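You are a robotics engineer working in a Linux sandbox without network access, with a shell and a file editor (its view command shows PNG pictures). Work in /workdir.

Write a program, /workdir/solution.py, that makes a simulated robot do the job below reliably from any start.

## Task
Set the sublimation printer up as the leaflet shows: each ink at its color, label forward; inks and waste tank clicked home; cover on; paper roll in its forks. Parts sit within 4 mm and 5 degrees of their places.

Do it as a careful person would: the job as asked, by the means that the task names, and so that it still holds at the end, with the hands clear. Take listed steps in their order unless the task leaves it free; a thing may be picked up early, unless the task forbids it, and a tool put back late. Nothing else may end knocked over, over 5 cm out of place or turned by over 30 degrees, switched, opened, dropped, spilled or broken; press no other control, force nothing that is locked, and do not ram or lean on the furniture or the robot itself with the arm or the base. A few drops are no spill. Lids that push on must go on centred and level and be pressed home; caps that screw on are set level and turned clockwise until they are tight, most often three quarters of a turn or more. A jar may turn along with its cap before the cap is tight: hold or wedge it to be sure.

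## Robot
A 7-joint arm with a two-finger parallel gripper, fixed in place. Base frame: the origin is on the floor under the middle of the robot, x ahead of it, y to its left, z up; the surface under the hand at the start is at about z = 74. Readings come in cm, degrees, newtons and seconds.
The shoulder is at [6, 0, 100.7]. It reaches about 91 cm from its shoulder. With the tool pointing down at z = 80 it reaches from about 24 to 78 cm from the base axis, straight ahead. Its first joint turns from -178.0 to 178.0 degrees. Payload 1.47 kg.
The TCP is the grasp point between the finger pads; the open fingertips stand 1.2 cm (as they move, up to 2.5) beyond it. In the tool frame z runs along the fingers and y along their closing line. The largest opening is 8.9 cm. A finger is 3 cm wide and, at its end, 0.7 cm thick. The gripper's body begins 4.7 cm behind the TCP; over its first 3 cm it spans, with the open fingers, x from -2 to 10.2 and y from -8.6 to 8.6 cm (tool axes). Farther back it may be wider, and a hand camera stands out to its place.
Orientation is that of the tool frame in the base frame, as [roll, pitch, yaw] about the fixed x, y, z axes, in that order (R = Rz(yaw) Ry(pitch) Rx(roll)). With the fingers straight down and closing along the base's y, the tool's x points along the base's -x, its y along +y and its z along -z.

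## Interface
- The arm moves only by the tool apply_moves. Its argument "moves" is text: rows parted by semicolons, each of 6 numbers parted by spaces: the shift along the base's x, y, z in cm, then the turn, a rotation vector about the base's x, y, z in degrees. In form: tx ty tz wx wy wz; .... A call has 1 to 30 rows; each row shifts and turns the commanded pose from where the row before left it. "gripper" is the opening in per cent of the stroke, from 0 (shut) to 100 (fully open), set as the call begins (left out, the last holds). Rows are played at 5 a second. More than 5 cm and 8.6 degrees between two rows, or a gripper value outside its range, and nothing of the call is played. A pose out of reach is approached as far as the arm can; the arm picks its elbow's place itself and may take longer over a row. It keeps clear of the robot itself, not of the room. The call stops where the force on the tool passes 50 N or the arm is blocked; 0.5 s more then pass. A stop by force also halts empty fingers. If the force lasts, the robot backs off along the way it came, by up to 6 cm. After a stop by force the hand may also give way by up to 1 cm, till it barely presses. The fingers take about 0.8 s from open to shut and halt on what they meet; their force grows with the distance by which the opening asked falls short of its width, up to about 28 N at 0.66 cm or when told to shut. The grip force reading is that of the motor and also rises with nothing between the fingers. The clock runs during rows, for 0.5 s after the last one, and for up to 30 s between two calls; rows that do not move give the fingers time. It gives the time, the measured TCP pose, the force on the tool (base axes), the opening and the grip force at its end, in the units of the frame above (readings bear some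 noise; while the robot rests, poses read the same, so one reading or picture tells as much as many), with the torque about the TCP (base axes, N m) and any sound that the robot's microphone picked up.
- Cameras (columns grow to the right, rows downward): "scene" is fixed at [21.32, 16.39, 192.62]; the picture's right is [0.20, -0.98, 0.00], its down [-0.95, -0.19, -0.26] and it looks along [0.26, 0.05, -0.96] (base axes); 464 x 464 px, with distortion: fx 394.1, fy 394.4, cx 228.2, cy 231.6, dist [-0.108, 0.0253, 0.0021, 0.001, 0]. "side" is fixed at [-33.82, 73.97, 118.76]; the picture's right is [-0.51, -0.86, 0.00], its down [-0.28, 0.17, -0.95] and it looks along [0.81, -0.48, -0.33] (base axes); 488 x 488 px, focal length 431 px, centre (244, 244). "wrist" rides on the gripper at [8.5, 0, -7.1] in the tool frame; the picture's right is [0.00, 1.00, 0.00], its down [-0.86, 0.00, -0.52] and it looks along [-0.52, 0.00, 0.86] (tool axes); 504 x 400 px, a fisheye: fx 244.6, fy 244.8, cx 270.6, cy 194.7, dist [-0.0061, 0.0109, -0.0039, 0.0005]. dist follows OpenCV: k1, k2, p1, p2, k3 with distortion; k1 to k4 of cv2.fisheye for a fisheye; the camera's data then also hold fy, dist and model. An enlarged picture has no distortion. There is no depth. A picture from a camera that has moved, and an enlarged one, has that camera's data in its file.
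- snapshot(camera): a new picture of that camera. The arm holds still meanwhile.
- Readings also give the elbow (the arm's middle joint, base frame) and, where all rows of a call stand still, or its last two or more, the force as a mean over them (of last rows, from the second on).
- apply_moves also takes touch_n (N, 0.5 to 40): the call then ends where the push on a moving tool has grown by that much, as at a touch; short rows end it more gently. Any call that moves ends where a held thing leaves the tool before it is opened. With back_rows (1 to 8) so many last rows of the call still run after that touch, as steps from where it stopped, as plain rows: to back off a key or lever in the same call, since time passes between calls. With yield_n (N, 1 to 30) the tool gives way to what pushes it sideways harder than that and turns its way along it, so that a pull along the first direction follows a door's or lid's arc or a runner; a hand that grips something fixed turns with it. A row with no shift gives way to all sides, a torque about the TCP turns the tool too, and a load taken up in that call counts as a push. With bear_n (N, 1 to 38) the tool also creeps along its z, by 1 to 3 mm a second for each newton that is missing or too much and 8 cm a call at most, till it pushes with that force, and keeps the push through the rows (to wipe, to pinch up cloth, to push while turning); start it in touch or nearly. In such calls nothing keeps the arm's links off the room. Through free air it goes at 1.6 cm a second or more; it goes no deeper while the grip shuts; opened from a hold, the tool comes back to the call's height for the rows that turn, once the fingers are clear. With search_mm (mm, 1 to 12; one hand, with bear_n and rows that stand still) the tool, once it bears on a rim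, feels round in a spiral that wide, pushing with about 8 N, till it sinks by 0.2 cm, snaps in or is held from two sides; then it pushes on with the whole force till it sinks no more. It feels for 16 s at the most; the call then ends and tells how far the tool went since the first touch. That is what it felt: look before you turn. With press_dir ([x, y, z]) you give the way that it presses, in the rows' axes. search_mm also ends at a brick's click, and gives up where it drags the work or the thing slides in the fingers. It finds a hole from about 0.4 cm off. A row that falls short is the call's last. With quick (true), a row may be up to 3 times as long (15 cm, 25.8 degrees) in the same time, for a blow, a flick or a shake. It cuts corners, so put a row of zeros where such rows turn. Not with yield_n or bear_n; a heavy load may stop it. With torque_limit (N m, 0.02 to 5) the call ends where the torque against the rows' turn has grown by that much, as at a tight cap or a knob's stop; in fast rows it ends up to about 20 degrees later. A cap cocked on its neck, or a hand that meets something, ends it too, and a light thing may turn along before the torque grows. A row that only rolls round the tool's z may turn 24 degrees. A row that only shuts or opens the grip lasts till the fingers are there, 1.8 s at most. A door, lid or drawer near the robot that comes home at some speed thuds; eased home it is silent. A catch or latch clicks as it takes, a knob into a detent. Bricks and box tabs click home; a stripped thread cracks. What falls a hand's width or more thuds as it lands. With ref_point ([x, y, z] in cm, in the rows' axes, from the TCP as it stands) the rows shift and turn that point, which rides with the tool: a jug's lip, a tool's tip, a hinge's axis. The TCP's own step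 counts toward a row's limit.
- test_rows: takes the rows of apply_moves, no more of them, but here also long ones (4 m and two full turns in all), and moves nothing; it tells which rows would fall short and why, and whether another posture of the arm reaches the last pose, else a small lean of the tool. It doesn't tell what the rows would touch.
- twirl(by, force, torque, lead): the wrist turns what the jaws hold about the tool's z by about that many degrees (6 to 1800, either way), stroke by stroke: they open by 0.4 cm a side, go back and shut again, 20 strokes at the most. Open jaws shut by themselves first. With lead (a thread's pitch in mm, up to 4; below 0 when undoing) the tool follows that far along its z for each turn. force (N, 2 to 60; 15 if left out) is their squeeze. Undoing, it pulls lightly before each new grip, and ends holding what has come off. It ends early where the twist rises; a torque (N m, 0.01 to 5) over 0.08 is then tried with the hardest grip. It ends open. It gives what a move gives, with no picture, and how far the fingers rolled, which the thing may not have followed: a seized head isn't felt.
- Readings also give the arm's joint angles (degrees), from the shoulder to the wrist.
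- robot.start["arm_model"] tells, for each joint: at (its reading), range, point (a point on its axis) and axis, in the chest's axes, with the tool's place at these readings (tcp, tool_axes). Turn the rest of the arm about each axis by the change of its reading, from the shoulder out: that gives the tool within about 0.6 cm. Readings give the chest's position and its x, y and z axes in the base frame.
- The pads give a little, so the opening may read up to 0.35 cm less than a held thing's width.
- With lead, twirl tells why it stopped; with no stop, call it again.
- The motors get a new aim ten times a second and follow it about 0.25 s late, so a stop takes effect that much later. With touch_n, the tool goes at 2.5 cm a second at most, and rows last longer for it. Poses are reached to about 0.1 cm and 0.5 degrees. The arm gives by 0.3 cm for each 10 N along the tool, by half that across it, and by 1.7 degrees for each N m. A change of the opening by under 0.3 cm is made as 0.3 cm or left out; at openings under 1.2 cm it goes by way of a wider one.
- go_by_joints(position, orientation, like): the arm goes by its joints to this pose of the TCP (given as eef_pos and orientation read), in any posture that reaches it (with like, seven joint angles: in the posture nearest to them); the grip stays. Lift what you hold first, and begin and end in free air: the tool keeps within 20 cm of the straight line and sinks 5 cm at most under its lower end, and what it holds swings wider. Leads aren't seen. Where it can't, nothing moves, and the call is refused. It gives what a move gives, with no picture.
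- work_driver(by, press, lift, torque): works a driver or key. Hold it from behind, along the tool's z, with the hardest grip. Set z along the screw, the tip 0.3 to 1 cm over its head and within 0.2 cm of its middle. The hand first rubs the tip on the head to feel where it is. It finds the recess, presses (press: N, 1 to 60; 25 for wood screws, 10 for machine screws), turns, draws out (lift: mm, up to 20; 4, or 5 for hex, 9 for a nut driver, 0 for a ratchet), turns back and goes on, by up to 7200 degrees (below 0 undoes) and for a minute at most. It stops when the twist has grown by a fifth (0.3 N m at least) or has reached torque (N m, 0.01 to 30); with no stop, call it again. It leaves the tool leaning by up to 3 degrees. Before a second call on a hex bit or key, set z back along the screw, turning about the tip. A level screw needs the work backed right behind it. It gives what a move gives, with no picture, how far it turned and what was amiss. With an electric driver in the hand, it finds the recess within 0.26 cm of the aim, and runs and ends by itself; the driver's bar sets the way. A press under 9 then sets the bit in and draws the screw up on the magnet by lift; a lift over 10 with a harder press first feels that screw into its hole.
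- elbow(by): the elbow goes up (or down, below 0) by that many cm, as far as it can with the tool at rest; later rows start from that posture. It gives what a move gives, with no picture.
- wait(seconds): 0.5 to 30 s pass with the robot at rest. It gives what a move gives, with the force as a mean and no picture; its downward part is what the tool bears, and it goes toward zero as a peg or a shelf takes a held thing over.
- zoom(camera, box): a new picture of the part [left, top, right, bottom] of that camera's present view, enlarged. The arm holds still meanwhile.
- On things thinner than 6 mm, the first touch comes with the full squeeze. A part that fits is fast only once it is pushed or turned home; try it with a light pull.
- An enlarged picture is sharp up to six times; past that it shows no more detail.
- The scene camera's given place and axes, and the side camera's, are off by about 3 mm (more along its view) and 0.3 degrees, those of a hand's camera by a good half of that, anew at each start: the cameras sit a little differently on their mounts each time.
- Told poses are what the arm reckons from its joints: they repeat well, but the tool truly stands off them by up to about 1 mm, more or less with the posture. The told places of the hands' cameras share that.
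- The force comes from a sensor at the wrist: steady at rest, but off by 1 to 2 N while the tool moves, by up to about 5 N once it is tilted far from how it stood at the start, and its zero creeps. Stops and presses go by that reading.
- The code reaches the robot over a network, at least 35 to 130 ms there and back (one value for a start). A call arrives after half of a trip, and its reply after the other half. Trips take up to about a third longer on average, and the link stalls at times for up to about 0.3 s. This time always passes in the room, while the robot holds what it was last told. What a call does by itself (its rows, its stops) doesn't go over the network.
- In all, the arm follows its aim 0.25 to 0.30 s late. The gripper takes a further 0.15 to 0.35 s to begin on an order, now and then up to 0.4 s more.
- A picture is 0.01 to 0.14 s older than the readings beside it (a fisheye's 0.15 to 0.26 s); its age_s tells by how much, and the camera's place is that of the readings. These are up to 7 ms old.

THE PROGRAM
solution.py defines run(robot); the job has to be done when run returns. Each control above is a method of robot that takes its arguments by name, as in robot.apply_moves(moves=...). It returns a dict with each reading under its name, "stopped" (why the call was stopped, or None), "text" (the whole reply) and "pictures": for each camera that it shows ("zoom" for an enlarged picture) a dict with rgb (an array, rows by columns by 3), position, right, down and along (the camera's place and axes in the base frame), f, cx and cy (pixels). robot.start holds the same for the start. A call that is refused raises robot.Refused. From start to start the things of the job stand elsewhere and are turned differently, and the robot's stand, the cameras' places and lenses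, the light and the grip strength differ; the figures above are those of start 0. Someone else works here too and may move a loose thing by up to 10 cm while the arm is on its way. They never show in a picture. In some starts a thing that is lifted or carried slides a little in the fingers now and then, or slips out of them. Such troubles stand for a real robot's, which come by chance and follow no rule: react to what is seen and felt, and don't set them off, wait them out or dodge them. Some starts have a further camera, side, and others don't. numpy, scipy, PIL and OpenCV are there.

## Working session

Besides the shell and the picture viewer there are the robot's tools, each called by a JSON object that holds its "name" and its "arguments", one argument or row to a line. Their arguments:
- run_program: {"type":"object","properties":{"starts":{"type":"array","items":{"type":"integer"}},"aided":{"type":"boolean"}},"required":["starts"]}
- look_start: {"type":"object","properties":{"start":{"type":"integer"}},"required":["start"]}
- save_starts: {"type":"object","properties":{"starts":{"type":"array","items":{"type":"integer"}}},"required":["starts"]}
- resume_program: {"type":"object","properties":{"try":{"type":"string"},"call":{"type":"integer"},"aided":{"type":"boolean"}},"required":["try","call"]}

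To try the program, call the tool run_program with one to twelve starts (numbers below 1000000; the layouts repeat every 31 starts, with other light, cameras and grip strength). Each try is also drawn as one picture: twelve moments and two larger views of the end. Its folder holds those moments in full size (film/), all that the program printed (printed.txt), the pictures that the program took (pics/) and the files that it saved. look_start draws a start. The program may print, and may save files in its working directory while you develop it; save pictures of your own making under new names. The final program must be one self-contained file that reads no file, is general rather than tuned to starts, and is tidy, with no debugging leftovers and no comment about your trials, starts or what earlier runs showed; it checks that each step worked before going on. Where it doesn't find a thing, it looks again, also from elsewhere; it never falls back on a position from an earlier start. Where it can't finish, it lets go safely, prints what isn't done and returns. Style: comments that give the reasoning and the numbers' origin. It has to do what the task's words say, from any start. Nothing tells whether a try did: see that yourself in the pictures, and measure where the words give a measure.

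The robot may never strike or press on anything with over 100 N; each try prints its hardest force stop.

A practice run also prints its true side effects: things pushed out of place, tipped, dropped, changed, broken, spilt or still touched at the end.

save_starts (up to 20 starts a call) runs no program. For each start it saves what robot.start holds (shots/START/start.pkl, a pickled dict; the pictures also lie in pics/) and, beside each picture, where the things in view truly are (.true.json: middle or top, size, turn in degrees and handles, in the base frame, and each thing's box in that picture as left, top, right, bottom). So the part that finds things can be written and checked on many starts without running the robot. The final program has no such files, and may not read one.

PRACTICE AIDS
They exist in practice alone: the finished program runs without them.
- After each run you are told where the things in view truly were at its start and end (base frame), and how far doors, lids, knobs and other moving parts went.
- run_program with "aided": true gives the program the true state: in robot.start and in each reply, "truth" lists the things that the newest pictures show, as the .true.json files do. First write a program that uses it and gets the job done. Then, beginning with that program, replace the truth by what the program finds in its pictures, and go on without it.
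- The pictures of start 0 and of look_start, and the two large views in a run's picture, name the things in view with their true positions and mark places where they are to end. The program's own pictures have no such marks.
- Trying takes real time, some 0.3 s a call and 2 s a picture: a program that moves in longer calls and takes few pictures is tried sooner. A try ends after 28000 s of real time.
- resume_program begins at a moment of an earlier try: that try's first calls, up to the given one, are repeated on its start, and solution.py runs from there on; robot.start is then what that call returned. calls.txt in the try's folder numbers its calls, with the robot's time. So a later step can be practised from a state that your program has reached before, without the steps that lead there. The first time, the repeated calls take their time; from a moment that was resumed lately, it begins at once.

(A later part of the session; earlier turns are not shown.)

```bash
cd /workdir && cat src/60_robot.py src/70_plans.py
```

```text
# ----------------------------------------------------------------------------
# Moving the robot and taking pictures.
# ----------------------------------------------------------------------------


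class Trouble(Exception):
    """A step didn't work; the part is looked for again and the step repeated."""


class NoWay(Trouble):
    """A move wasn't begun."""


class Unsure(Trouble):
    """A look showed too little, but nothing is amiss."""


STILL = "0 0 0 0 0 0"
DRAWN_IN = (-24, 0, 105, 0, 100)  # joints 2 to 6: the hand hangs 33 cm from the shoulder, 44 over the bench

# The robot's own stand: its plate, the arm's foot and the pole of the overhead camera.
STAND = [Box((-17, 17), (-16, 22), (0, 74.5)), Box((-1, 13), (-7, 7), (74, 96)), Box((-15, -7), (13, 21), (74, 220))]


class Driver:
    """The robot's controls, with paths checked against a list of obstacles."""

    def __init__(self, robot):
        self.robot, self.reading = robot, robot.start
        self.arm = Arm(robot.start)
        self.cameras = robot.start["pictures"]
        self.mount = inverse(self.tool) @ camera_pose(self.cameras["wrist"])
        self.mount_error = np.eye(4)  # in the tool's frame
        self.scene_error = np.eye(4)  # in the base frame
        self.load = None  # points on what is held, in the tool's frame

    @property
    def tool(self):
        return tool_pose(self.reading)

    @property
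    def joints(self):
        return np.array(self.reading["joint angles"], float)

    @property
    def opening(self):
        return max(self.reading["width"], 0.0)

    @property
    def force(self):
        return np.array(self.reading["wrist_force"], float)

    def heard_click(self):
        return any(word in str(self.reading.get("heard")) for word in ("snap", "click"))

    def call(self, control, touching=False, **arguments):
        """Run a control that moves. Gives whether it ended at a touch; any other stop is trouble."""
        try:
            self.reading = getattr(self.robot, control)(**arguments)
        except self.robot.Refused as refusal:
            raise NoWay(f"refused: {refusal}") from None
        stopped = self.reading["stopped"]
        if stopped and not (touching and "force on the tool changed" in stopped):
            raise Trouble(stopped)
        return bool(stopped)

    def rows(self, change, step=4.0, settle=0, **options):
        """Change the commanded pose along a straight line, by up to step cm a row."""
        count = int(np.clip(np.ceil(max(length(change[:3]) / step, length(change[3:]) / 7)), 1, 30 - settle))
        row = " ".join(f"{value:.4f}" for value in change / count)
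        return self.call("apply_moves", "touch_n" in options, moves=";".join([row] * count + [STILL] * settle), **options)

    def glide(self, goal, **options):
        return self.rows(difference(self.tool, goal), **options)

    def settle_at(self, goal):
        """Go straight to a pose and take out what is left of the arm's lag."""
        self.glide(goal, settle=2)
        rest = difference(self.tool, goal)
        if length(rest[:3]) > 0.05 or length(rest[3:]) > 0.3:
            self.rows(0.8 * rest, settle=2)

    def set_opening(self, width):
        self.call("apply_moves", moves=STILL, gripper=float(np.clip(100 * width / FULL_OPENING, 0, 100)))

    def clearance(self, q, obstacles, opening, load, with_hand=True):
        """The smallest gap, for each posture, of arm, hand and load to the obstacles and to the robot."""
        if not len(q):
            return np.zeros(0)
        tools, points, _ = self.arm.forward(q)
        links = self.arm.links(points)
        least = np.minimum(gaps(links, Arm.LINK_RADII, obstacles + STAND[2:]),
                           gaps(links[:, 4:], Arm.LINK_RADII[4:], STAND[:2]))
        centres, radii = hand_balls(opening)
        sets = [(apply(tools, centres), radii, 3)] + ([] if load is None else [(apply(tools, load), 0.0, 6)])
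        for moved, sizes, count in sets:
            others = np.concatenate([points[:, 1:2], links[:, :count]], axis=1)  # links that it could fold onto
            apart = length(moved[:, ::3, None] - others[:, None]).min(axis=1) - np.r_[9, Arm.LINK_RADII[:count]]
            least = np.minimum(least, np.minimum(apart.min(axis=1), gaps(moved, sizes, STAND + obstacles * with_hand)))
        return least

    def route(self, goal, obstacles):
        """Postures from here to a goal posture: the lowest clear path along the straight line, or None.

        Low and straight keeps what is carried over the bench, should it slip.
        """
        start = self.joints
        t = np.linspace(0, 1, int(np.ceil(np.abs(goal - start).max() / 50)) + 1)[:, None]
        plain = start + t * (goal - start)
        tools = self.arm.forward(plain)[0]
        tools[:, :3, 3] = tools[0, :3, 3] + t * (tools[-1, :3, 3] - tools[0, :3, 3])
        inward = unit((self.arm.shoulder - tools[:, :3, 3]) * [1, 1, 0])
        needed = min(2.0, self.clearance(np.array([start, goal]), obstacles, self.opening, self.load).min() - 0.2)

        def detours():
            for rise, pull in ((0, 0), (4, 0), (8, 0), (13, 0), (8, 8), (19, 0), (16, 12), (26, 10), (26, 22)):
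                raised = tools.copy()
                raised[:, :3, 3] += rise * Z + pull * inward
                via = self.arm.reach(raised, plain, 12, False)[0]
                yield via if rise else via[1:-1]
            for share in (0, 0.3, 0.6, 1):  # the last resort is to go by the joints alone, with the arm drawn in
                via = plain.copy()
                via[:, 1:4] += share * (DRAWN_IN[:3] - via[:, 1:4])
                yield via if share else via[1:-1]

        for via in detours():
            path = np.vstack([start, via, goal])
            steps = np.abs(np.diff(path, axis=0)).max(axis=1)
            between = np.vstack([np.linspace(a, b, int(s / 3) + 2) for a, b, s in zip(path, path[1:], steps)])
            if steps.max() < 85 and self.clearance(between, obstacles, self.opening, self.load).min() >= needed:
                return path[1:]
        return None

    def travel(self, goal, obstacles):
        """Go to a posture through free air."""
        if np.abs(goal - self.joints).max() < 1:
            return
        path = self.route(goal, obstacles)
        if path is None:
            raise NoWay("no clear path")
        for q, tool in zip(path, self.arm.forward(path)[0]):
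            angles = Rotation.from_matrix(tool[:3, :3]).as_euler("xyz", degrees=True)
            self.call("go_by_joints", position=tool[:3, 3].tolist(), orientation=angles.tolist(), like=q.tolist())

    def travel_to_any(self, goals, obstacles):
        """Go to the first of some postures to which there is a way; gives its index."""
        for index, goal in enumerate(goals[:10]):
            try:
                self.travel(goal, obstacles)
                return index
            except NoWay:
                continue
        raise NoWay("the arm finds no way there")

    def effort(self, q, since=None):
        """The cost of a posture, with that of getting there."""
        return self.arm.strain(q) + np.abs(q - (self.joints if since is None else since)).sum(axis=-1) / 900

    def go_to_any(self, tools, costs, obstacles):
        """Go to the cheapest of some tool poses that can be reached with room to spare; gives its index."""
        index, q = self.arm.postures(tools)
        order = np.argsort(np.asarray(costs)[index] + self.effort(q))[:150]
        order = order[self.clearance(q[order], obstacles, self.opening, self.load) > 2.0]
        return index[order[self.travel_to_any(q[order], obstacles)]]

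    def arm_boxes(self):
        """Boxes round the arm and the hand as they stand, for what they hide from the overhead camera."""
        tools, points, _ = self.arm.forward(self.joints)
        balls = zip(self.arm.links(points)[0], 0.85 * Arm.LINK_RADII)
        return ([Box(*[(-r, r)] * 3, shift(centre)) for centre, r in balls]
                + [box.at(tools[0], 0.3) for box in hand_boxes(self.opening)] + [Box((-4, 4), (-4, 4), (-28, -15), tools[0])])

    def zoom(self, camera, points=None):
        """An enlarged picture that takes in the points, or else the whole view."""
        given = self.cameras[camera]
        size = np.array(given["rgb"].shape[1::-1], float)
        low, high = np.zeros(2), size
        if points is not None:
            wrist = camera == "wrist"
            eye = self.tool @ self.mount if wrist else self.scene_error @ camera_pose(given)
            local = apply(inverse(eye), points)
            off = np.arctan2(length(local[:, :2]), local[:, 2])
            # The hand's lens is a fisheye; beyond 55 degrees its enlarged picture is too coarse to use.
            radius = np.minimum(off, 0.96) if wrist else np.tan(np.minimum(off, 1.2))
            pixels = unit(local[:, :2]) * radius[:, None] * given["f"] + [given["cx"], given["cy"]]
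            middle = (pixels.min(axis=0) + pixels.max(axis=0)) / 2
            half = np.clip(np.ptp(pixels, axis=0).max() / 2 + 3, size.max() / 12, size.min() / 2)
            middle = np.clip(middle, half, size - half)
            low, high = middle - half, middle + half
        if camera == "wrist":
            self.call("wait", seconds=0.5)  # its picture lags the arm by a quarter of a second
        picture = self.robot.zoom(camera=camera, box=[float(v) for v in (*low, *high)])["pictures"]["zoom"]
        if camera != "wrist":
            return View(picture, self.scene_error @ camera_pose(picture), self.arm_boxes())
        tool = self.tool
        view = View(picture, tool @ self.mount_error @ inverse(tool) @ camera_pose(picture),
                    [box.at(tool, 0.15) for box in hand_boxes(self.opening)])
        view.tool = tool
        return view


# ----------------------------------------------------------------------------
# Choosing how to take a thing and how to set it down.
# ----------------------------------------------------------------------------

SPARE_OPENING = 1.6  # on the way down the fingers stand this much wider than what they take
RELEASE_OPENING = 0.8
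STEEPEST = 68.0  # leaning more, the wrist would scrape the bench
STAGES = ((3.5, -4.5), (0, 6))  # the printer's top is free between bay and well, and between the forks


def lean(tools):
    """By how many degrees the tool leans from pointing straight down."""
    return np.degrees(np.arccos(np.clip(-tools[..., 2, 2], -1, 1)))


@functools.cache
def all_grasps(kind):
    """Every way to hold a thing: the tool's pose in the thing's frame, the width, a cost, and a
    family number that is shared by grasps which differ only in where the pads sit."""
    found, family = [], 0
    for box, axis, base_cost in kind.grips:
        width = 2 * box.half[axis]
        u, v = np.delete(np.eye(3), axis, axis=0)
        pad = grid(np.linspace(-1.3, 1.3, 7), [0], fingertip(width) - np.linspace(0.15, 2.85, 10))  # 9 cm2
        offsets = np.array([shift(offset) for offset in grid(np.arange(-3.5, 3.6, 0.5), [0], np.arange(-5, 2.1, 0.25))])
        others = [other for other in kind.boxes if other.distance(box.frame[:3, 3]) > 0]
        centres, radii = hand_balls(width)
        palm = centres[:, 2] < -4
        for sign, angle in itertools.product((1, -1), np.radians(np.arange(0, 360, 15))):
            tools = box.frame @ pose(axes_from(np.cos(angle) * u + np.sin(angle) * v, sign * np.eye(3)[axis])) @ offsets
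            points = apply(tools, pad)
            touching = box.distance(points) <= 0
            area = 9 * touching.mean(axis=1)
            contact = (points * touching[..., None]).sum(axis=1) / np.maximum(touching.sum(axis=1), 1)[:, None]
            # Much pad on the thing, near its centre of mass, keeps it from turning in the fingers.
            cost = base_cost + 2.5 / np.maximum(area, 0.1) + 0.12 * length(contact - kind.middle)
            good = area >= 2.2
            if kind is ROLL:  # the pads must reach well past its widest line, but not down to its cradle
                good &= np.abs(points[..., 2].min(axis=1) + 1.35) < 0.65
                others = []
            good[good] = hand_gaps(tools[good], [width], others, 0.3) >= 0.3
            good[good] = gaps(apply(tools[good], centres[palm]), radii[palm], kind.boxes) >= 0.8
            family += 1
            found += [(tool, width, c, family) for tool, c in zip(tools[good], cost[good])]
    return tuple(map(np.array, zip(*found)))


class Planner:
    """Finds grasps and postures. A goal is a pose for the thing, with the heights above it at which
    it may be let go, the height at which it starts to meet something, and a cost."""

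    def __init__(self, driver):
        self.driver = driver

    def transfer(self, part, printer, obstacles):
        """Plans to take a part home, or else to the printer's top, turned so that the next grasp can."""
        kind, homes = part.kind, home_goals(part, printer)
        homing = self.usable(kind, homes, obstacles)
        plans = self.pickings(kind, homing, part.pose, homes, obstacles)
        if kind is ROLL or (plans and plans[0].cost < 4.4):  # two grasps cost that much at least
            return plans
        for rest in kind.rests:
            stages = []
            for (x, y), yaw in itertools.product(STAGES, range(0, kind.period(rest), 30)):
                where = printer @ shift(x, y, DECK) @ turn(Z, yaw) @ shift(-apply(rest, kind.middle) * [1, 1, 0]) @ rest
                if gaps(apply(shift(0, 0, 0.7) @ where, kind.surface)[None], 0.0, obstacles)[0] > 0.65:
                    onward = self.pickings(kind, homing, where, homes, obstacles)
                    stages.append(make_goal(where, cost=0.5 + onward[0].cost if onward else 9.0))
            plans += self.pickings(kind, all_grasps(kind), part.pose, sorted(stages, key=lambda goal: goal.cost)[:10], obstacles)
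            if any(plan.goal.cost < 9.0 for plan in plans):
                break
        return sorted(plans, key=lambda plan: plan.cost)

    def unseen(self, kind, grasp, width):
        """0 if the hand's camera sees two of the held thing's landmarks, up to 1 if it sees none."""
        camera = grasp @ self.driver.mount
        points, normals = np.split(kind.landmarks, 2, axis=1)
        local = apply(inverse(camera), points)
        seen = np.abs(local[:, :2]).max(axis=1) < 0.97 * local[:, 2]  # the picture ends 45 degrees out
        seen &= (normals * unit(camera[:3, 3] - points)).sum(axis=1) > 0.3
        for body in kind.shape.solids + [box.at(grasp) for box in hand_boxes(width)]:
            seen &= ~body.hides(camera[:3, 3], points)
        return max(0.0, 1 - seen.sum() / 2)

    def stations(self, tools, widths, loads, obstacles, least_rises):
        """For each tool pose, the postures straight above it from which it can be reached, as lists
        of (posture, strain at the pose itself). They are high enough to travel from."""
        arm = self.driver.arm
        found = [[] for _ in tools]
        index, q = arm.postures(tools)
        if not len(q):
            return found
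        raised = tools.copy()
        for k in np.unique(index):
            options = np.array([shift(0, 0, least_rises[k] + extra) @ tools[k] for extra in (0, 2, 4, 7, 10)])
            room = np.minimum(hand_gaps(options, [widths[k]], obstacles, 2.3), gaps(apply(options, loads[k]), 0.0, obstacles))
            raised[k] = options[np.argmax(np.minimum(room, 2.3))]
        above, good = arm.reach(raised[index], q, 12, False)
        good &= np.abs(above - q).max(axis=1) < 40
        for posture in (q, above):
            good[good] = self.driver.clearance(posture[good], obstacles, 5.0, None, with_hand=False) > 1.0
        for k, posture, strain in zip(index[good], above[good], arm.strain(q[good])):
            found[k].append((posture, strain))
        return found

    def endings(self, kind, grasps, goals, obstacles, start=None):
        """The ways to bring a thing held by one of the grasps to one of the goals, a few for each family."""
        tools, widths, costs, families = grasps
        ways = []
        for goal in goals:
            left = np.flatnonzero(lean(goal.pose @ tools) < STEEPEST)
            for number, drop in enumerate(goal.drops):
                ends = shift(0, 0, drop) @ goal.pose @ tools[left]
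                room = np.zeros(len(left))
                for width in np.unique(widths[left]):
                    same = widths[left] == width
                    room[same] = hand_gaps(ends[same], [width, width + RELEASE_OPENING], obstacles, goal.margin)
                cost = costs[left] + goal.cost + 0.4 * number + (lean(ends) / 60) ** 2 + 0.08 / np.clip(room, 0.1, 1)
                cost[room < goal.margin] = np.inf
                for family in np.unique(families[left][np.isfinite(cost)]):
                    k = np.where(families[left] == family, cost, np.inf).argmin()
                    ways.append(SimpleNamespace(index=left[k], grasp=tools[left[k]], width=widths[left[k]], goal=goal,
                                                drop=drop, end=ends[k], cost=cost[k]))
        return sorted(ways, key=lambda way: way.cost)

    def finish(self, kind, ways, obstacles):
        """Those of the ways that the arm can end, each with its postures above the goal."""
        loads = [apply(inverse(way.grasp), kind.surface) for way in ways]
        rises = [way.goal.entry - way.drop + 2.5 for way in ways]
        ends = np.array([way.end for way in ways]).reshape(-1, 4, 4)
        for way, postures in zip(ways, self.stations(ends, [way.width for way in ways], loads, obstacles, rises)):
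            way.postures = postures
        return [way for way in ways if way.postures]

    def placings(self, kind, grasp, width, goals, obstacles):
        """Plans to set down what is held, the best first."""
        held = (grasp[None], np.array([width]), np.zeros(1), np.zeros(1))
        plans = [SimpleNamespace(**{**vars(way), "above": q, "cost": way.cost + strain + self.driver.effort(q)})
                 for way in self.finish(kind, self.endings(kind, held, goals, obstacles), obstacles)
                 for q, strain in way.postures]
        return sorted(plans, key=lambda plan: plan.cost)

    def usable(self, kind, goals, obstacles):
        """The grasps with which the hand has room at one of the goals."""
        tools, widths, *_ = grasps = all_grasps(kind)
        good = np.zeros(len(tools), bool)
        for goal, width in itertools.product(goals, np.unique(widths)):
            ends = shift(0, 0, max(goal.drops)) @ goal.pose @ tools
            left = ~good & (widths == width) & (lean(ends) < STEEPEST)
            good[left] = hand_gaps(ends[left], [width + RELEASE_OPENING], obstacles, goal.margin) >= goal.margin
        return tuple(values[good] for values in grasps)

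    def pickings(self, kind, grasps, where, goals, obstacles):
        """Plans to take a thing from where it is so that it can be set down at a goal, the best first."""
        tools, widths, costs, families = grasps
        rows = []
        for number, spin in enumerate(kind.spins):
            starts = where @ spin @ tools
            for width in np.unique(widths):
                left = np.flatnonzero((widths == width) & (lean(starts) < STEEPEST))
                # 0.25 cm over the bench covers the errors of sight and arm; sideways more is worth having.
                room = hand_gaps(starts[left], [width, width + SPARE_OPENING], obstacles, 0.25)
                left, room = left[room >= 0.25], room[room >= 0.25]
                cost = costs[left] + (lean(starts[left]) / 60) ** 2 + 0.04 / np.minimum(room, 1)
                rows.append((tools[left], widths[left], cost, families[left] + 1000 * number, starts[left]))
        if not sum(len(row[0]) for row in rows):
            return []
        tools, widths, costs, families, starts = map(np.concatenate, zip(*rows))
        # The best few of each family that the arm reaches are enough to go on with.
        order = np.argsort(costs)
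        members = [order[families[order] == family][:max(3, 60 // len(goals))] for family in np.unique(families)]
        index, q = self.driver.arm.postures(starts[[few[0] for few in members]])
        index = index[self.driver.clearance(q, obstacles, 5.0, None, with_hand=False) > 1.0]
        keep = np.array([k for number in np.unique(index) for k in members[number]], int)
        tools, widths, costs, families, starts = (values[keep] for values in (tools, widths, costs, families, starts))
        ways = self.finish(kind, self.endings(kind, (tools, widths, costs, families), goals, obstacles)[:150], obstacles)
        used = sorted({way.index for way in ways})
        loads = [apply(inverse(tools[k]), kind.surface) for k in used]
        hovers = dict(zip(used, self.stations(starts[used], widths[used] + SPARE_OPENING, loads, obstacles, [7.0] * len(used))))
        unseen = {k: self.unseen(kind, tools[k], widths[k]) for k in used}
        plans = []
        for way in ways:
            for (hover, first), (above, last) in itertools.product(hovers[way.index], way.postures):
                cost = way.cost + 2 * unseen[way.index] + first + last + self.driver.effort(hover) + self.driver.effort(above, hover)
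                plans.append(SimpleNamespace(**{**vars(way), "start": starts[way.index], "hover": hover, "above": above, "cost": cost}))
        return sorted(plans, key=lambda plan: plan.cost)


def make_goal(where, entry=0.0, drops=(0.0,), margin=0.2, cost=0.0):
    return SimpleNamespace(pose=where, entry=entry, drops=drops, margin=margin, cost=cost)


def home_goals(part, printer):
    """The part's home in each of the turns that look the same; an ink has only one, for its label."""
    flips = (0,) if part.kind is INK else (0, 180)
    return [make_goal(printer @ part.home @ turn(Z, flip) @ spin, part.entry, part.drops, 0.45)
            for flip in flips for spin in part.kind.spins]
```

```bash
cd /workdir && cat src/80_scene.py src/50_things.py
```

```text
# ----------------------------------------------------------------------------
# Knowing where things are.
# ----------------------------------------------------------------------------

FOUND = 0.5  # a match scores 0.7 to 0.95 on the thing itself
LEVEL = (0.5, 0.5, 0.05, 0.3, 0.3, 5)  # how a thing that stands on a known surface may differ from a guess
LOOSE = (0.5, 0.5, 0.6, 4, 4, 5)  # and one whose support isn't known
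DOME = np.array([Z] + [apply(turn(Z, a) @ turn(Y, t), Z) for t in (20, 36, 52) for a in range(0, 360, 30)])


def spread_out(where, reach, step, yaws, centre):
    """Batches of poses near a pose: shifted on a level grid, and one batch for each turn about the centre."""
    steps = grid(*[np.arange(-reach, reach + 0.01, step)] * 2, [0])
    return [np.array([shift(centre + s) @ turn(Z, yaw) @ shift(-centre) @ where for s in steps]) for yaw in yaws]


def slid_grasp(view, kind, grasp, width, taken_at):
    """The tool's pose in a held thing's frame, if the view shows that this has changed; else None.

    The pads fix all but a slide along them, which gravity drives, and a turn between them.
    """
    pivot = view.tool @ shift(0, 0, fingertip(width) - 1.0)
    rest = inverse(pivot) @ view.tool @ inverse(grasp)
    downs = -np.array([taken_at[2, :3], view.tool[2, :3]])  # in the tool's axes, as it was taken and now
    slides = grid(np.arange(-2, 2.1, 0.2), [0], np.arange(-2, 2.1, 0.2))
    slides = slides[(slides @ downs.T).max(axis=1) > 0.65 * length(slides) - 0.25]
    slides = slides[np.argsort(length(slides))]
    slides = np.roll(slides, len(slides) // 2, axis=0)  # no slide in the middle, as rate_edges wants
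    expected = max(view.rate_edges(kind.held_shape, (pivot @ rest)[None], 0.1)[1].sum(), 30)

    def rate(changes, slack):
        """Each edge point that is met counts for a change, each that is missed against it, and so does its size."""
        met, in_sight = view.rate_edges(kind.held_shape, pivot @ np.array([nudge(v) for v in changes]) @ rest, slack)
        return (met - 0.35) * in_sight.sum() / expected - 0.04 * length(changes[:, :3]) - 0.004 * length(changes[:, 3:])

    starts = []
    for angle in range(-30, 31, 5):
        changes = np.c_[slides, np.tile([0, angle, 0], (len(slides), 1))]
        scores = rate(changes, 0.1)
        starts.append((scores.max(), changes[scores.argmax()]))
    starts = [np.zeros(6)] + [change for _, change in sorted(starts, key=lambda pair: -pair[0])[:4]]
    fits = [fit(kind.held_shape, [view], lambda v, _: inverse(view.camera) @ pivot @ nudge(v) @ rest,
                (0.5, 0.05, 0.5, 0.5, PITCH, 0.5), (0.2, 0.12, 0.08), start) for start in starts]
    change, share = max(fits, key=lambda pair: rate(pair[0][None], 0.05)[0])
    moved = length(apply(nudge(change) @ rest, kind.surface) - apply(rest, kind.surface)).max()
    # So near the lens the measure is good to about 2 mm; a smaller change isn't believed.
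    return inverse(pivot @ nudge(change) @ rest) @ view.tool if share > 0.4 and moved > 0.3 else None


PITCH = 1.5


class Scene:
    """The printer and the parts, as last seen."""

    def __init__(self, driver):
        self.driver = driver
        self.printer = None
        self.parts = job_parts()
        self.cradle = Part("cradle", CRADLE)
        self.first_views = self.last_views = []  # from overhead

    def others(self, but):
        return [thing for thing in self.parts + [self.cradle] if thing is not but and thing.pose is not None]

    def obstacles(self, but=None):
        fixed = [box.at(self.printer) for box in PRINTER_BOXES + KEEP_OUT]
        return fixed + [box for thing in self.others(but) for box in thing.boxes()]

    def airspace(self, but=None):
        """The obstacles for a long move, which also stays above anything that may lie on the bench unseen."""
        return self.obstacles(but) + [Box((-46, 52), (-24, 23), (0, 4.5), self.printer)]

    def blinds(self, but=None):
        """What may hide a thing; shrunk a little, so that what lies on it isn't taken for hidden."""
        fixed = PRINTER_BOXES[2:] if but is PRINTER else PRINTER_BOXES
        return [box.at(self.printer, -0.1) for box in fixed] + [box for thing in self.others(but) for box in thing.boxes(-0.2)]

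    def park(self):
        """Draw the arm in, high up and to the side where it hides least of the bench from overhead."""
        driver = self.driver
        camera = camera_pose(driver.cameras["scene"])
        if self.printer is None:
            # The tallest thing near the robot is the printer with its forks, 15.6 cm.
            obstacles = [Box((-200, 200), (-200, 200), (0, BENCH_HEIGHT + 19))]
            middle = camera[:3, 3] + camera[:3, 2] * (BENCH_HEIGHT - camera[2, 3]) / camera[2, 2]
            points = middle + grid(np.arange(-40, 41, 8), np.arange(-40, 41, 8), [4])
            points = points[length((points - driver.arm.shoulder)[:, :2]) > 28]
        else:
            obstacles = self.airspace()
            points = apply(self.printer, grid(np.arange(-45, 51, 6), np.arange(-22, 23, 5.5), [2]))
        q = np.array([[a, *DRAWN_IN, np.clip(driver.joints[6], -150, 150)] for a in range(-130, 111, 10)], float)
        tools, joints, _ = driver.arm.forward(q)
        balls = np.concatenate([driver.arm.links(joints), apply(tools, [(0, 0, 0), (0, 0, -12)])], axis=1) - camera[:3, 3]
        off_ray = length(np.cross(balls[:, :, None], unit(points - camera[:3, 3])))
        cost = 12 * (off_ray < 9).any(axis=1).mean(axis=1) + driver.effort(q)
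        room = driver.clearance(q, obstacles, driver.opening, None)
        driver.travel_to_any(q[room > 3][np.argsort(cost[room > 3])], obstacles)

    def look(self, points, distance, prices=0.0, but=None, airspace=None):
        """Take the hand's camera to where it sees the points; prices are those of the dome's directions."""
        blinds, tools, costs = self.blinds(but), [], []
        for way, price in zip(DOME, prices + np.zeros(len(DOME))):
            eye = points.mean(axis=0) + distance * way
            if np.isfinite(price):
                price += 4 * np.any([box.hides(eye, points) for box in blinds], axis=0).mean()
                for spin in range(0, 360, 45):
                    # Aimed 8 degrees low, so that the target shows above the fingers.
                    tools.append(pose(axes_from(-way, X), eye) @ turn(Z, spin) @ turn(X, -8) @ inverse(self.driver.mount))
                    costs.append(price)
        self.driver.go_to_any(np.array(tools), costs, airspace or self.airspace())
        return self.driver.zoom("wrist", points.mean(axis=0) + 1.35 * (points - points.mean(axis=0)))

    # -- the printer

    def match_printer(self, view, batches, slack):
        def adjust(guess):
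            return refit(PRINTER.shape, [view], guess, (1, 1, 0.05, 0.05, 0.05, 3), reaches=slack * np.array([2, 1.3, 0.8, 0.5]))
        return best_match(view, PRINTER.shape, PRINTER.look, batches, adjust, slack)

    def find_printer(self):
        """Find the printer by its dark ink bay from overhead, or else with the hand's camera; then measure it."""
        driver, self.printer = self.driver, None
        places = grid(np.arange(-30, 100, 0.7), np.arange(-90, 90, 0.7), [BENCH_HEIGHT])
        places = places[np.abs(length((places - driver.arm.shoulder)[:, :2]) - 52) < 30]
        for bearing in (None, 0, 40, -40, 80, -80):
            if bearing is None:
                self.park()
                view = driver.zoom("scene")
            else:
                ceiling = [Box((-200, 200), (-200, 200), (0, BENCH_HEIGHT + 19))]
                driver.travel(np.array([bearing, *DRAWN_IN[:4], 45, 0.0]), ceiling)
                view = driver.zoom("wrist")
            score, found = self.match_printer(view, guesses(view, PRINTER, PRINTER.look, PRINTER.rests, places), 0.6)
            if score > 0.55:
                self.printer = found
                return self.measure_printer()
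        raise Trouble("the printer isn't to be seen")

    def measure_printer(self):
        """Fit the printer and the hand camera's seat together, from three sides; read the slots' colours."""
        driver = self.driver
        driver.mount_error = np.eye(4)
        views = []
        for x, side in ((-8, (-0.5, -0.3)), (0, (0, -0.6)), (8, (0.5, -0.3))):
            points = apply(self.printer, grid((x - 8, x + 8), (-10, 3), [DECK]))
            prices = 4 * length((DOME @ self.printer[:3, :3])[:, :2] - side)
            view = self.look(points, 26, prices).behind(self.blinds(PRINTER))
            score, found = self.match_printer(view, spread_out(self.printer, 1.5, 0.3, (-1, 0, 1), self.printer[:3, 3]), 0.25)
            if score < FOUND:
                raise Trouble("the printer isn't where it seemed to be")
            self.printer = found
            views.append(view)

        def place(v, view):
            return inverse(view.tool @ nudge(v[:6]) @ inverse(view.tool) @ view.camera) @ self.printer @ nudge(v[6:])

        # The spreads: the camera's seat as the data sheet gives it; the printer stands level.
        v, _ = fit(PRINTER.shape, views, place, [0.17] * 6 + [0.5, 0.5, 0.3, 0.05, 0.05, 1], (0.5, 0.3, 0.2, 0.12, 0.08))
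        driver.mount_error, self.printer = nudge(v[:6]), self.printer @ nudge(v[6:])
        shades = np.zeros((4, 4))
        for view, (slot, x), (ink, colour) in itertools.product(views, enumerate(SLOT_XS), enumerate(INK_COLOURS)):
            label = apply(self.printer, grid(x + np.linspace(-0.8, 0.8, 5), np.linspace(-10.6, -9.4, 5), [DECK]))
            if colour != "black" and view.sees(label).all():  # black gets the slot that is left
                shades[ink, slot] += view.values(view.mark(colour), label).mean()
        slots = max(itertools.permutations(range(4)), key=lambda order: shades[range(4), order].sum())
        if shades[range(4), slots][1:].min() < 0.15:
            raise Trouble("the slots' colours can't be read")
        for part in self.parts:
            if part.kind is INK:
                part.home = shift(SLOT_XS[slots[INK_COLOURS.index(part.look.colour)]], ROW_Y, RIM - part.entry)
        # From left to right, so that the hand always has empty slots under it.
        self.parts[:4] = sorted(self.parts[:4], key=lambda part: part.home[0, 3])

    # -- the parts

    def match(self, part, view, batches, spread, earlier=()):
        view = view.behind(self.blinds(part))

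        def adjust(guess):
            return refit(part.kind.shape, [view] + [old.behind(self.blinds(part)) for old in earlier], guess, spread)
        return best_match(view, part.kind.shape, part.look, batches, adjust)

    def confirm(self, part, view, earlier=()):
        """Fit a part near where it is thought to be; gives whether it is there."""
        yaws = (-2, 0, 2) if part.kind.yaw_step < 6 else (-6, 0, 6)
        middle = apply(part.pose, part.kind.middle)
        starts = [part.pose]
        if part.kind is INK and part.look.colour == "black" and not part.facing_known:
            starts.append(part.pose @ shift(0, 0, INK.top) @ turn(X, 180))  # from afar its two ends look alike
        fits = []
        for start in starts:
            batches = spread_out(start, 0.75, 0.25, yaws, middle)
            if part.level:  # worth a little more, as it takes less to explain
                score, found = self.match(part, view, batches, LEVEL, earlier)
                fits.append((score + 0.12, score, found, True))
            else:
                batches += [shift(0, 0, rise) @ poses for rise in (-0.8, -0.4, 0.4) for poses in batches]
            score, found = self.match(part, view, batches, LOOSE, earlier)
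            fits.append((score, score, found, False))
        fits = [entry for entry in fits if entry[1] > FOUND]
        if fits:
            *_, found, part.level = max(fits, key=lambda entry: entry[0])
            part.put(found)
        return bool(fits)

    def places(self):
        """Grids of where a loose thing may rest: on the bench round the printer, on its top, on its ink bay."""
        places = grid(np.arange(-48, 52, 0.35), np.arange(-25, 24, 0.35), [0])
        under = (np.abs(places[:, :2]) < (18, 11.5)).all(axis=1)
        bay = PRINTER_BOXES[1].distance(places + RIM * Z) < 3
        return [apply(self.printer, level) for level in (places[~under], places[under] + DECK * Z, places[bay] + RIM * Z)]

    def as_at_first(self, points):
        """Whether some points look from overhead as they did before anything was moved."""
        for first, last in zip(self.first_views, self.last_views):
            if (first.sees(points) & last.sees(points)).all():
                change = np.abs(first.values(first.log, points) - last.values(last.log, points)).max(axis=1)
                return np.mean(change > 0.2) < 0.3  # the arm's shadow makes less of a difference
        return False

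    def recognise(self, part, views, anyhow):
        """Search views for a part, lying the usual way on the bench, or anyhow and also on the printer."""
        kind, best = part.kind, (FOUND, None)
        rests = kind.rests if anyhow else kind.rests[:1]
        if kind is ROLL:
            rests = rests + [shift(0, 0, 0.9) @ rests[0]]  # on its cradle
        solids = [box.at(self.printer, -0.3) for box in PRINTER_BOXES + KEEP_OUT]
        solids += [box for thing in self.others(part) if {kind, thing.kind} != {ROLL, CRADLE} for box in thing.boxes(-0.2)]
        inner = kind.middle + 0.6 * (kind.surface - kind.middle)

        def possible(where):
            """Not inside another thing, not twice disproved from near by, and not a piece of the printer."""
            points = apply(where, inner)
            return (gaps(points[None], 0.0, solids)[0] > 0 and len(part.misses_at(where)) < 2
                    and not (anyhow and part.handled and self.as_at_first(points)))

        for view, places in itertools.product(views, self.places()[:3 if anyhow and part.handled else 1]):
            places = places[view.behind(self.blinds(part)).sees(places + apply(rests[0], part.look.middle)[2] * Z)]
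            if len(places):
                batches = [poses for poses in guesses(view, kind, part.look, rests, places) if possible(poses[len(poses) // 2])]
                best = max(best, self.match(part, view, batches, LEVEL), key=lambda pair: pair[0])
        if best[1] is not None:
            part.put(best[1])
            part.level, part.facing_known = kind is not ROLL, False
        return best[1] is not None

    def survey(self):
        """Look over the bench from overhead, in six enlarged pictures, for all loose things."""
        driver = self.driver
        self.park()
        driver.scene_error = np.eye(4)
        view = driver.zoom("scene", apply(self.printer, grid((-20, 20), (-13, 13), [DECK]))).behind(self.blinds(PRINTER))
        score, found = self.match_printer(view, spread_out(self.printer, 1.5, 0.3, [0], self.printer[:3, 3]), 0.3)
        if score < FOUND:
            self.printer = None
            raise Trouble("the printer isn't where it was")
        driver.scene_error = self.printer @ inverse(found)  # the overhead camera is off by up to 1 cm at the bench
        ring = np.array([(21 * np.cos(a), 17 * np.sin(a), 2) for a in np.arange(12) * np.pi / 6])
        views = [driver.zoom("scene", apply(self.printer, ring + middle)) for middle in grid((-32, 0, 32), (-11, 11), [0])]
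        self.first_views, self.last_views = self.first_views or views, views
        # The black things come last, when the others can no longer be mistaken for them.
        loose = sorted((thing for thing in self.parts + [self.cradle] if not thing.done),
                       key=lambda thing: (thing.look.colour == "black", thing.kind is INK))
        for thing in loose:
            if thing.pose is not None:
                points = apply(thing.pose, thing.kind.surface)
                view = max(views, key=lambda view: view.behind(self.blinds(thing)).sees(points).mean())
                known, level = thing.pose, thing.level  # kept if they hold, as the hand's camera saw it better
                thing.pose, thing.level = known if self.confirm(thing, view) else None, level
        for anyhow, thing in itertools.product((False, True), loose):
            if thing.pose is None and not (anyhow and thing is self.cradle):
                self.recognise(thing, views, anyhow)
        roll = self.parts[-1].pose
        if self.cradle.pose is None and roll is not None and roll[2, 3] < self.printer[2, 3] + 5:
            self.cradle.pose = shift(0, 0, self.printer[2, 3] - roll[2, 3]) @ roll  # hidden under the roll

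    def search(self, part):
        """Find a part that has got lost: from overhead, then with the hand's camera all round the printer."""
        self.survey()
        for x, y in ((-9, 17), (9, 17), (-25, 8), (-25, -10), (25, 8), (25, -10), (-9, -18), (9, -18), (0, 0),
                     (-38, 10), (-38, -12), (38, 10), (38, -12)):
            if part.pose is not None:
                return
            points = apply(self.printer, grid((x - 9, x + 9), (y - 5, y + 5), [1 if x or y else DECK + 1]))
            try:
                view = self.look(points, 34)
            except Trouble:
                continue
            if not self.recognise(part, [view], False):
                self.recognise(part, [view], True)
        if part.pose is None:
            raise Trouble("it isn't to be seen")

    def read_label(self, part, view):
        """Tell an ink's front from its back by the narrow side in view: black print on white, or blank case."""
        eye = apply(inverse(part.pose), view.eye)
        side = np.sign(eye[1])
        zone = apply(part.pose, grid(np.linspace(-0.75, 0.75, 11), [2.5 * side], np.linspace(2.6, 5.2, 19)))
        zone = zone[view.behind(self.blinds(part)).sees(zone)]
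        if (abs(eye[1]) - 2.5) / length(eye) < 0.22 or len(zone) < 70:
            return
        # The print spans 0.8 to 1.2 in logarithms, the blank side under 0.2; anything between is left open.
        contrast = np.ptp(np.percentile(view.values(view.log, zone).min(axis=1), (6, 90)))
        if not 0.25 < contrast < 0.6:
            part.facing_known = True
            if (contrast > 0.4) != (side < 0):
                part.pose = part.pose @ turn(Z, 180)

    def inspect(self, part):
        """Look at a part from near by, from another side than any that showed too little, and measure it."""
        points = apply(part.pose, part.kind.surface)
        points = points[points[:, 2] > points[:, 2].max() - 3.5]  # the rest may be in the printer
        prices = 2 * np.abs(DOME[:, 2] - 0.85)  # a slant shows heights too
        unread = part.kind is INK and not part.facing_known
        if unread:
            sideways = np.abs(DOME @ part.pose[:3, 1])
            prices = np.where(sideways > 0.4, 3 * np.maximum(0.55 - sideways, 0), 6.0)
            points = np.vstack([points, apply(part.pose, grid((-0.5, 0.5), (-2.6, 2.6), np.linspace(3, 5, 6)))])
        for way in part.misses_at(part.pose):
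            prices = prices + 3 * (DOME @ way > 0.87)
        view = self.look(points, 21 + np.ptp(part.kind.surface, axis=0).max() / 2.2, prices, part)
        middle = apply(part.pose, part.kind.middle)
        if not self.confirm(part, view):
            part.misses.append((middle, unit(view.eye - middle)))
            part.pose = None
            raise Trouble("it isn't where it was")
        if unread:
            self.read_label(part, view)
            if not part.facing_known:
                part.misses.append((middle, unit(view.eye - middle)))
                raise Unsure("its label can't be read from here")
        return view

    def offset(self, part):
        """How a part differs from its home: shift (printer's axes) and angle, symmetries allowed for."""
        local = inverse(self.printer @ part.home) @ part.pose
        flips = (0,) if part.kind is INK else (0, 180)
        angle = min(length(difference(turn(Z, flip), local)[3:]) for flip in flips)
        return apply(local, part.kind.middle) - part.kind.middle, angle
# ----------------------------------------------------------------------------
# The printer and its parts. Sizes were measured from pictures of them.
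# The printer's frame: origin on the bench under its middle, x to its right, y to its back.
# ----------------------------------------------------------------------------

BENCH_HEIGHT = 74.0  # as the task gives it; the printer's fit corrects it
DECK = 10.7  # the printer's top
RIM = 11.45  # the top of the ink bay's frame
ROW_Y = -5.21  # the slots and the tank's well lie on one line
SLOT_XS = -13.84 + 3.015 * np.arange(4)
WELL_X = 12.53
FORK_Y = 7.22
INK_COLOURS = ("black", "cyan", "magenta", "yellow")

PRINTER_BOXES = [Box((-18, 18), (-11.5, 11.5), (0, DECK)), Box((-15.43, -3.2), (-8.2, -2.2), (DECK, RIM)),
                 Box((-13, -12), (4.6, 9.8), (DECK, 15.6)), Box((12, 13), (4.6, 9.8), (DECK, 15.6))]

# What the hand keeps out of around the printer: the bench, the next table, the wall, the shelf,
# the leaflet that leans on it, and the next job's things further along the bench.
BENCH = Box((-45, 130), (-24, 46), (-20, 0))
KEEP_OUT = [BENCH, Box((-130, -46), (-36, 46), (-20, 1)), Box((-130, -58), (-36, 46), (0, 12)),
            Box((-130, 130), (45, 70), (-20, 120)), Box((-25.5, 25.5), (22.3, 46), (0, 10.3)),
            Box((-23.5, 23.5), (0, 20), (0, 29.5), shift(0, 23.3, 10) @ turn(X, -23)),
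            Box((50.5, 130), (-20, 12), (0, 11)), Box((59, 130), (14, 46), (0, 32))]


class Kind:
    """What is known of one kind of thing, in its own frame: z up as fitted, origin under its middle."""

    def __init__(self, shape, boxes, look, rests=(np.eye(4),), yaw_step=12.0, grips=(), landmarks=(), spins=(0,)):
        self.shape, self.boxes, self.look = shape, boxes, look
        self.held_shape = shape
        self.yaw_step = yaw_step
        self.grips = grips  # (box, index of the axis that the fingers close along, cost)
        self.landmarks = landmarks  # spots that show how it sits in the hand
        self.spins = [turn(X, angle) for angle in spins]  # turns that change nothing of a round thing
        self.surface = np.vstack([box.surface(2.0) for box in boxes])
        self.top = self.surface[:, 2].max()
        self.middle = boxes[0].frame[:3, 3]
        # The ways it can lie on a level surface, the usual one first.
        self.rests = [shift(0, 0, -apply(r, self.surface)[:, 2].min()) @ r for r in rests]

    def period(self, rest):
        """All parts look the same turned half round their z, so upright half the yaws are enough."""
        return 180 if abs(rest[2, 2]) > 0.9 and self is not PRINTER else 360


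def printer_kind():
    lines = outline(-18, 18, -11.5, 11.5, DECK) + outline(-11.84, 11.84, 1.81, 2.64, DECK)  # top, paper slit
    lines += outline(-0.88, 8.14, -8.0, -2.99, DECK) + outline(9.96, 15.11, -8.08, -2.36, DECK)  # notice, well
    for x in SLOT_XS:
        lines += outline(x - 1.1, x + 1.1, -10.92, -9.11, DECK)  # the colour labels
    bay = Solid(grid((-15.43, -3.2), (-8.2, -2.2), (DECK, RIM)), clear=True)
    dark = np.vstack([grid(np.linspace(-15.2, -3.4, 5), (-8, -5.2, -2.4), [RIM]), grid(np.linspace(-10, 10, 6), [2.22], [DECK])])
    light = np.vstack([grid((-14, -8, -2, 4, 10, 16), (0.3, 4), [DECK]), grid((-17, -1.8, 3, 17), (-9.5, -4), [DECK])])
    return Kind(Shape([bay], spots(grid((-2, 4, 10, 16), [-0.2], [DECK]), Z), lines), PRINTER_BOXES,
                Look("black", spots(dark), spots(light), (-9.3, ROW_Y, RIM), 5.0), yaw_step=3.0)


def ink_kind():
    """A dark case with a coloured cap. The label is on the narrow side that faces -y."""
    solids = [block(1.1, 2.5, 0, 5.62, chamfer=0.28), block(1.1, 2.5, 5.62, 7.0, rounding=0.2, buried=True)]
    flanks = np.vstack([spots(grid([1.1 * s], np.linspace(-1.8, 1.8, 6), np.linspace(1, 5, 6)), s * X) for s in (1, -1)])
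    box = Box((-1.1, 1.1), (-2.5, 2.5), (0, 7))
    return Kind(Shape(solids, flanks, spacing=0.3), [box], None, [turn(Y, -90), turn(X, 90), np.eye(4), turn(X, 180)],
                grips=[(box, 1, 0.0), (box, 0, 0.2), (box, 2, 0.6)], landmarks=skin(1.1, 2.5, 0, 1.8)[9:])


def ink_look(colour):
    if colour != "black":
        case = skin(1.1, 2.5, 2.5, 5.3)
        around = spots([(0, 3.8, 6.3), (0, -3.8, 6.3), (0, 1.5, 9), (0, -1.5, 9)])
        return Look(colour, skin(1.1, 2.5, 5.62, 7), np.vstack([case[case[:, 5] == 0], around]), (0, 0, 6.3), 1.6)
    # The black cap is glossy and often no darker than the case; so the whole ink is held against a ring round it.
    half, rings = np.array([1.1, 2.5, 3.5]), []
    steps = grid(*[(-1, -0.5, 0, 0.5, 1)] * 3)
    for axis, sign in itertools.product(range(3), (1, -1)):
        ring = steps[(steps[:, axis] == 0) & (np.abs(steps).max(axis=1) == 1)]
        rings.append(spots(ring * (half + 1.3) + 3.5 * Z + 0.5 * sign * half * np.eye(3)[axis], sign * np.eye(3)[axis]))
    return Look(colour, skin(1.1, 2.5, 0, 7), np.vstack(rings), (0, 0, 3.5), 4.0)


def handled_kind(body, handle, colour, body_grips, **build):
    """A block with a coloured handle along x on top: half widths and the height of each one's top."""
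    (x, y, deck), (hx, hy, top) = body, handle
    solids = [block(x, y, 0, deck, **build), block(hx, hy, deck, top, rounding=0.2, buried=True)]
    around = np.vstack([grid((-hx / 2, hx / 2), (-2.2, 2.2), [top - 0.5]), grid((-hx - 1.5, hx + 1.5), [0], [top - 0.5])])
    boxes = [Box((-x, x), (-y, y), (0, deck)), Box((-hx, hx), (-hy, hy), (deck, top))]
    grips = [(boxes[1], 1, 0.0), (boxes[1], 0, 1.2)] + [(boxes[0], axis, 0.9) for axis in body_grips]
    blank = spots(grid(np.linspace(-1.4, 1.4, 5), [0], [top]), Z)[:5 * (colour == "black")]
    return Kind(Shape(solids, blank), boxes, Look(colour, skin(hx, hy, deck, top), spots(around), (0, 0, (deck + top) / 2), 1.5),
                [np.eye(4), turn(X, 90), turn(Y, 90), turn(X, 180)], grips=grips,
                landmarks=spots(grid((-x, x), (-y, y), [deck]), Z))


def roll_kind():
    """Paper, two flanges and the axle, along x; here the origin is on the axis."""
    solids = [drum(-10.8, 10.8, 2.5), drum(10.8, 11.2, 2.8), drum(-11.2, -10.8, 2.8)]
    paper = grid(np.linspace(-9, 9, 7), (-1.5, 0, 1.5), [0])
    around = np.vstack([grid((-8, -3, 3, 8), (-4.2, 4.2), [1]), grid((-12.8, 12.8), (-1.8, 1.8), [0])])
    boxes = [Box((-11.2, 11.2), (-2.7, 2.7), (-2.8, 2.8)), Box((-13.8, 13.8), (-0.5, 0.5), (-0.5, 0.5))]
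    return Kind(Shape(solids, spots(paper, Z), spacing=0.7), boxes, Look("white", spots(paper), spots(around), (0, 0, 0), 4.5),
                yaw_step=4.0, grips=[(Box((-3, 3), (-2.5, 2.5), (-0.9, 0.9)), 1, 0.0)],
                landmarks=spots(grid((-10.8, 10.8), (-1.0, 1.0), [2.6]), Z), spins=(0, 15, -15, 30, -30, 45, -45))


def cradle_kind():
    """The roll's wooden cradle: a board with chocks at its ends."""
    board = grid(np.linspace(-8, 8, 5), (-2.2, 0, 2.2), [0.8])
    around = np.vstack([grid((-6, 0, 6), (-4.5, 4.5), [1]), grid((-11, 11), (-1.5, 1.5), [1])])
    boxes = [Box((-9, 9), (-3, 3), (0, 0.9)), Box((5.5, 9), (-3.2, 3.2), (0, 2.3)), Box((-9, -5.5), (-3.2, 3.2), (0, 2.3))]
    return Kind(Shape([block(9, 3, 0, 0.8)], np.zeros((0, 6))), boxes, Look("wood", spots(board), spots(around), (0, 0, 0), 4.5),
                yaw_step=5.0)


PRINTER, INK, ROLL, CRADLE = printer_kind(), ink_kind(), roll_kind(), cradle_kind()
COVER = handled_kind((6.5, 3.4, 4.3), (2.2, 0.65, 5.9), "black", (1,), clear=True)
TANK = handled_kind((2.5, 2.8, 4.0), (1.75, 0.7, 5.8), "green", (0, 1), chamfer=0.2)


class Part:
    """One thing on the bench, and where it belongs in the printer's frame."""

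    def __init__(self, name, kind, home=None, entry=0.0, drops=(0.0,), clicks=False, look=None):
        self.name, self.kind, self.look = name, kind, look or kind.look
        self.home = home
        self.entry = entry  # how far above home it first meets the printer
        self.drops = drops  # heights above home at which it may be let go, the best first
        self.clicks = clicks
        self.pose = None  # in the base frame, while it is known
        self.level = True  # it stands on a level surface of known height
        self.facing_known = False  # an ink's label has been seen, or its back
        self.felt_home = False  # the hand has felt it arrive at its depth, or heard it click
        self.handled = False  # it has been lifted, so it may have come down anywhere
        self.misses = []  # (place, direction) of close looks that didn't show what they should
        self.setbacks = 0
        self.done = False

    def put(self, where):
        """Note its pose; a roll's spin about its own axis means nothing."""
        self.pose = where if self.kind is not ROLL else pose(
            axes_from(np.cross(where[:3, 0], np.cross(Z, where[:3, 0])), np.cross(Z, where[:3, 0])), where[:3, 3])

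    def misses_at(self, where):
        return [way for place, way in self.misses if length(place - apply(where, self.kind.middle)) < 2]

    def boxes(self, grown=0.0):
        return [] if self.pose is None else [box.at(self.pose, grown) for box in self.kind.boxes]


def job_parts():
    """The parts in the leaflet's order: inks, cover, tank, roll. The inks' homes are read off the labels."""
    inks = [Part(f"{colour} ink", INK, None, 3.85, (1.9, 2.3, 2.7), True, ink_look(colour)) for colour in INK_COLOURS]
    return inks + [Part("cover", COVER, shift(SLOT_XS.mean(), ROW_Y, DECK), 4.0),
                   Part("waste tank", TANK, shift(WELL_X, ROW_Y, DECK - 3.2), 3.2, (0.8, 1.4, 2.0), clicks=True),
                   Part("paper roll", ROLL, shift(0, FORK_Y, DECK + 3.5), 2.4)]
```

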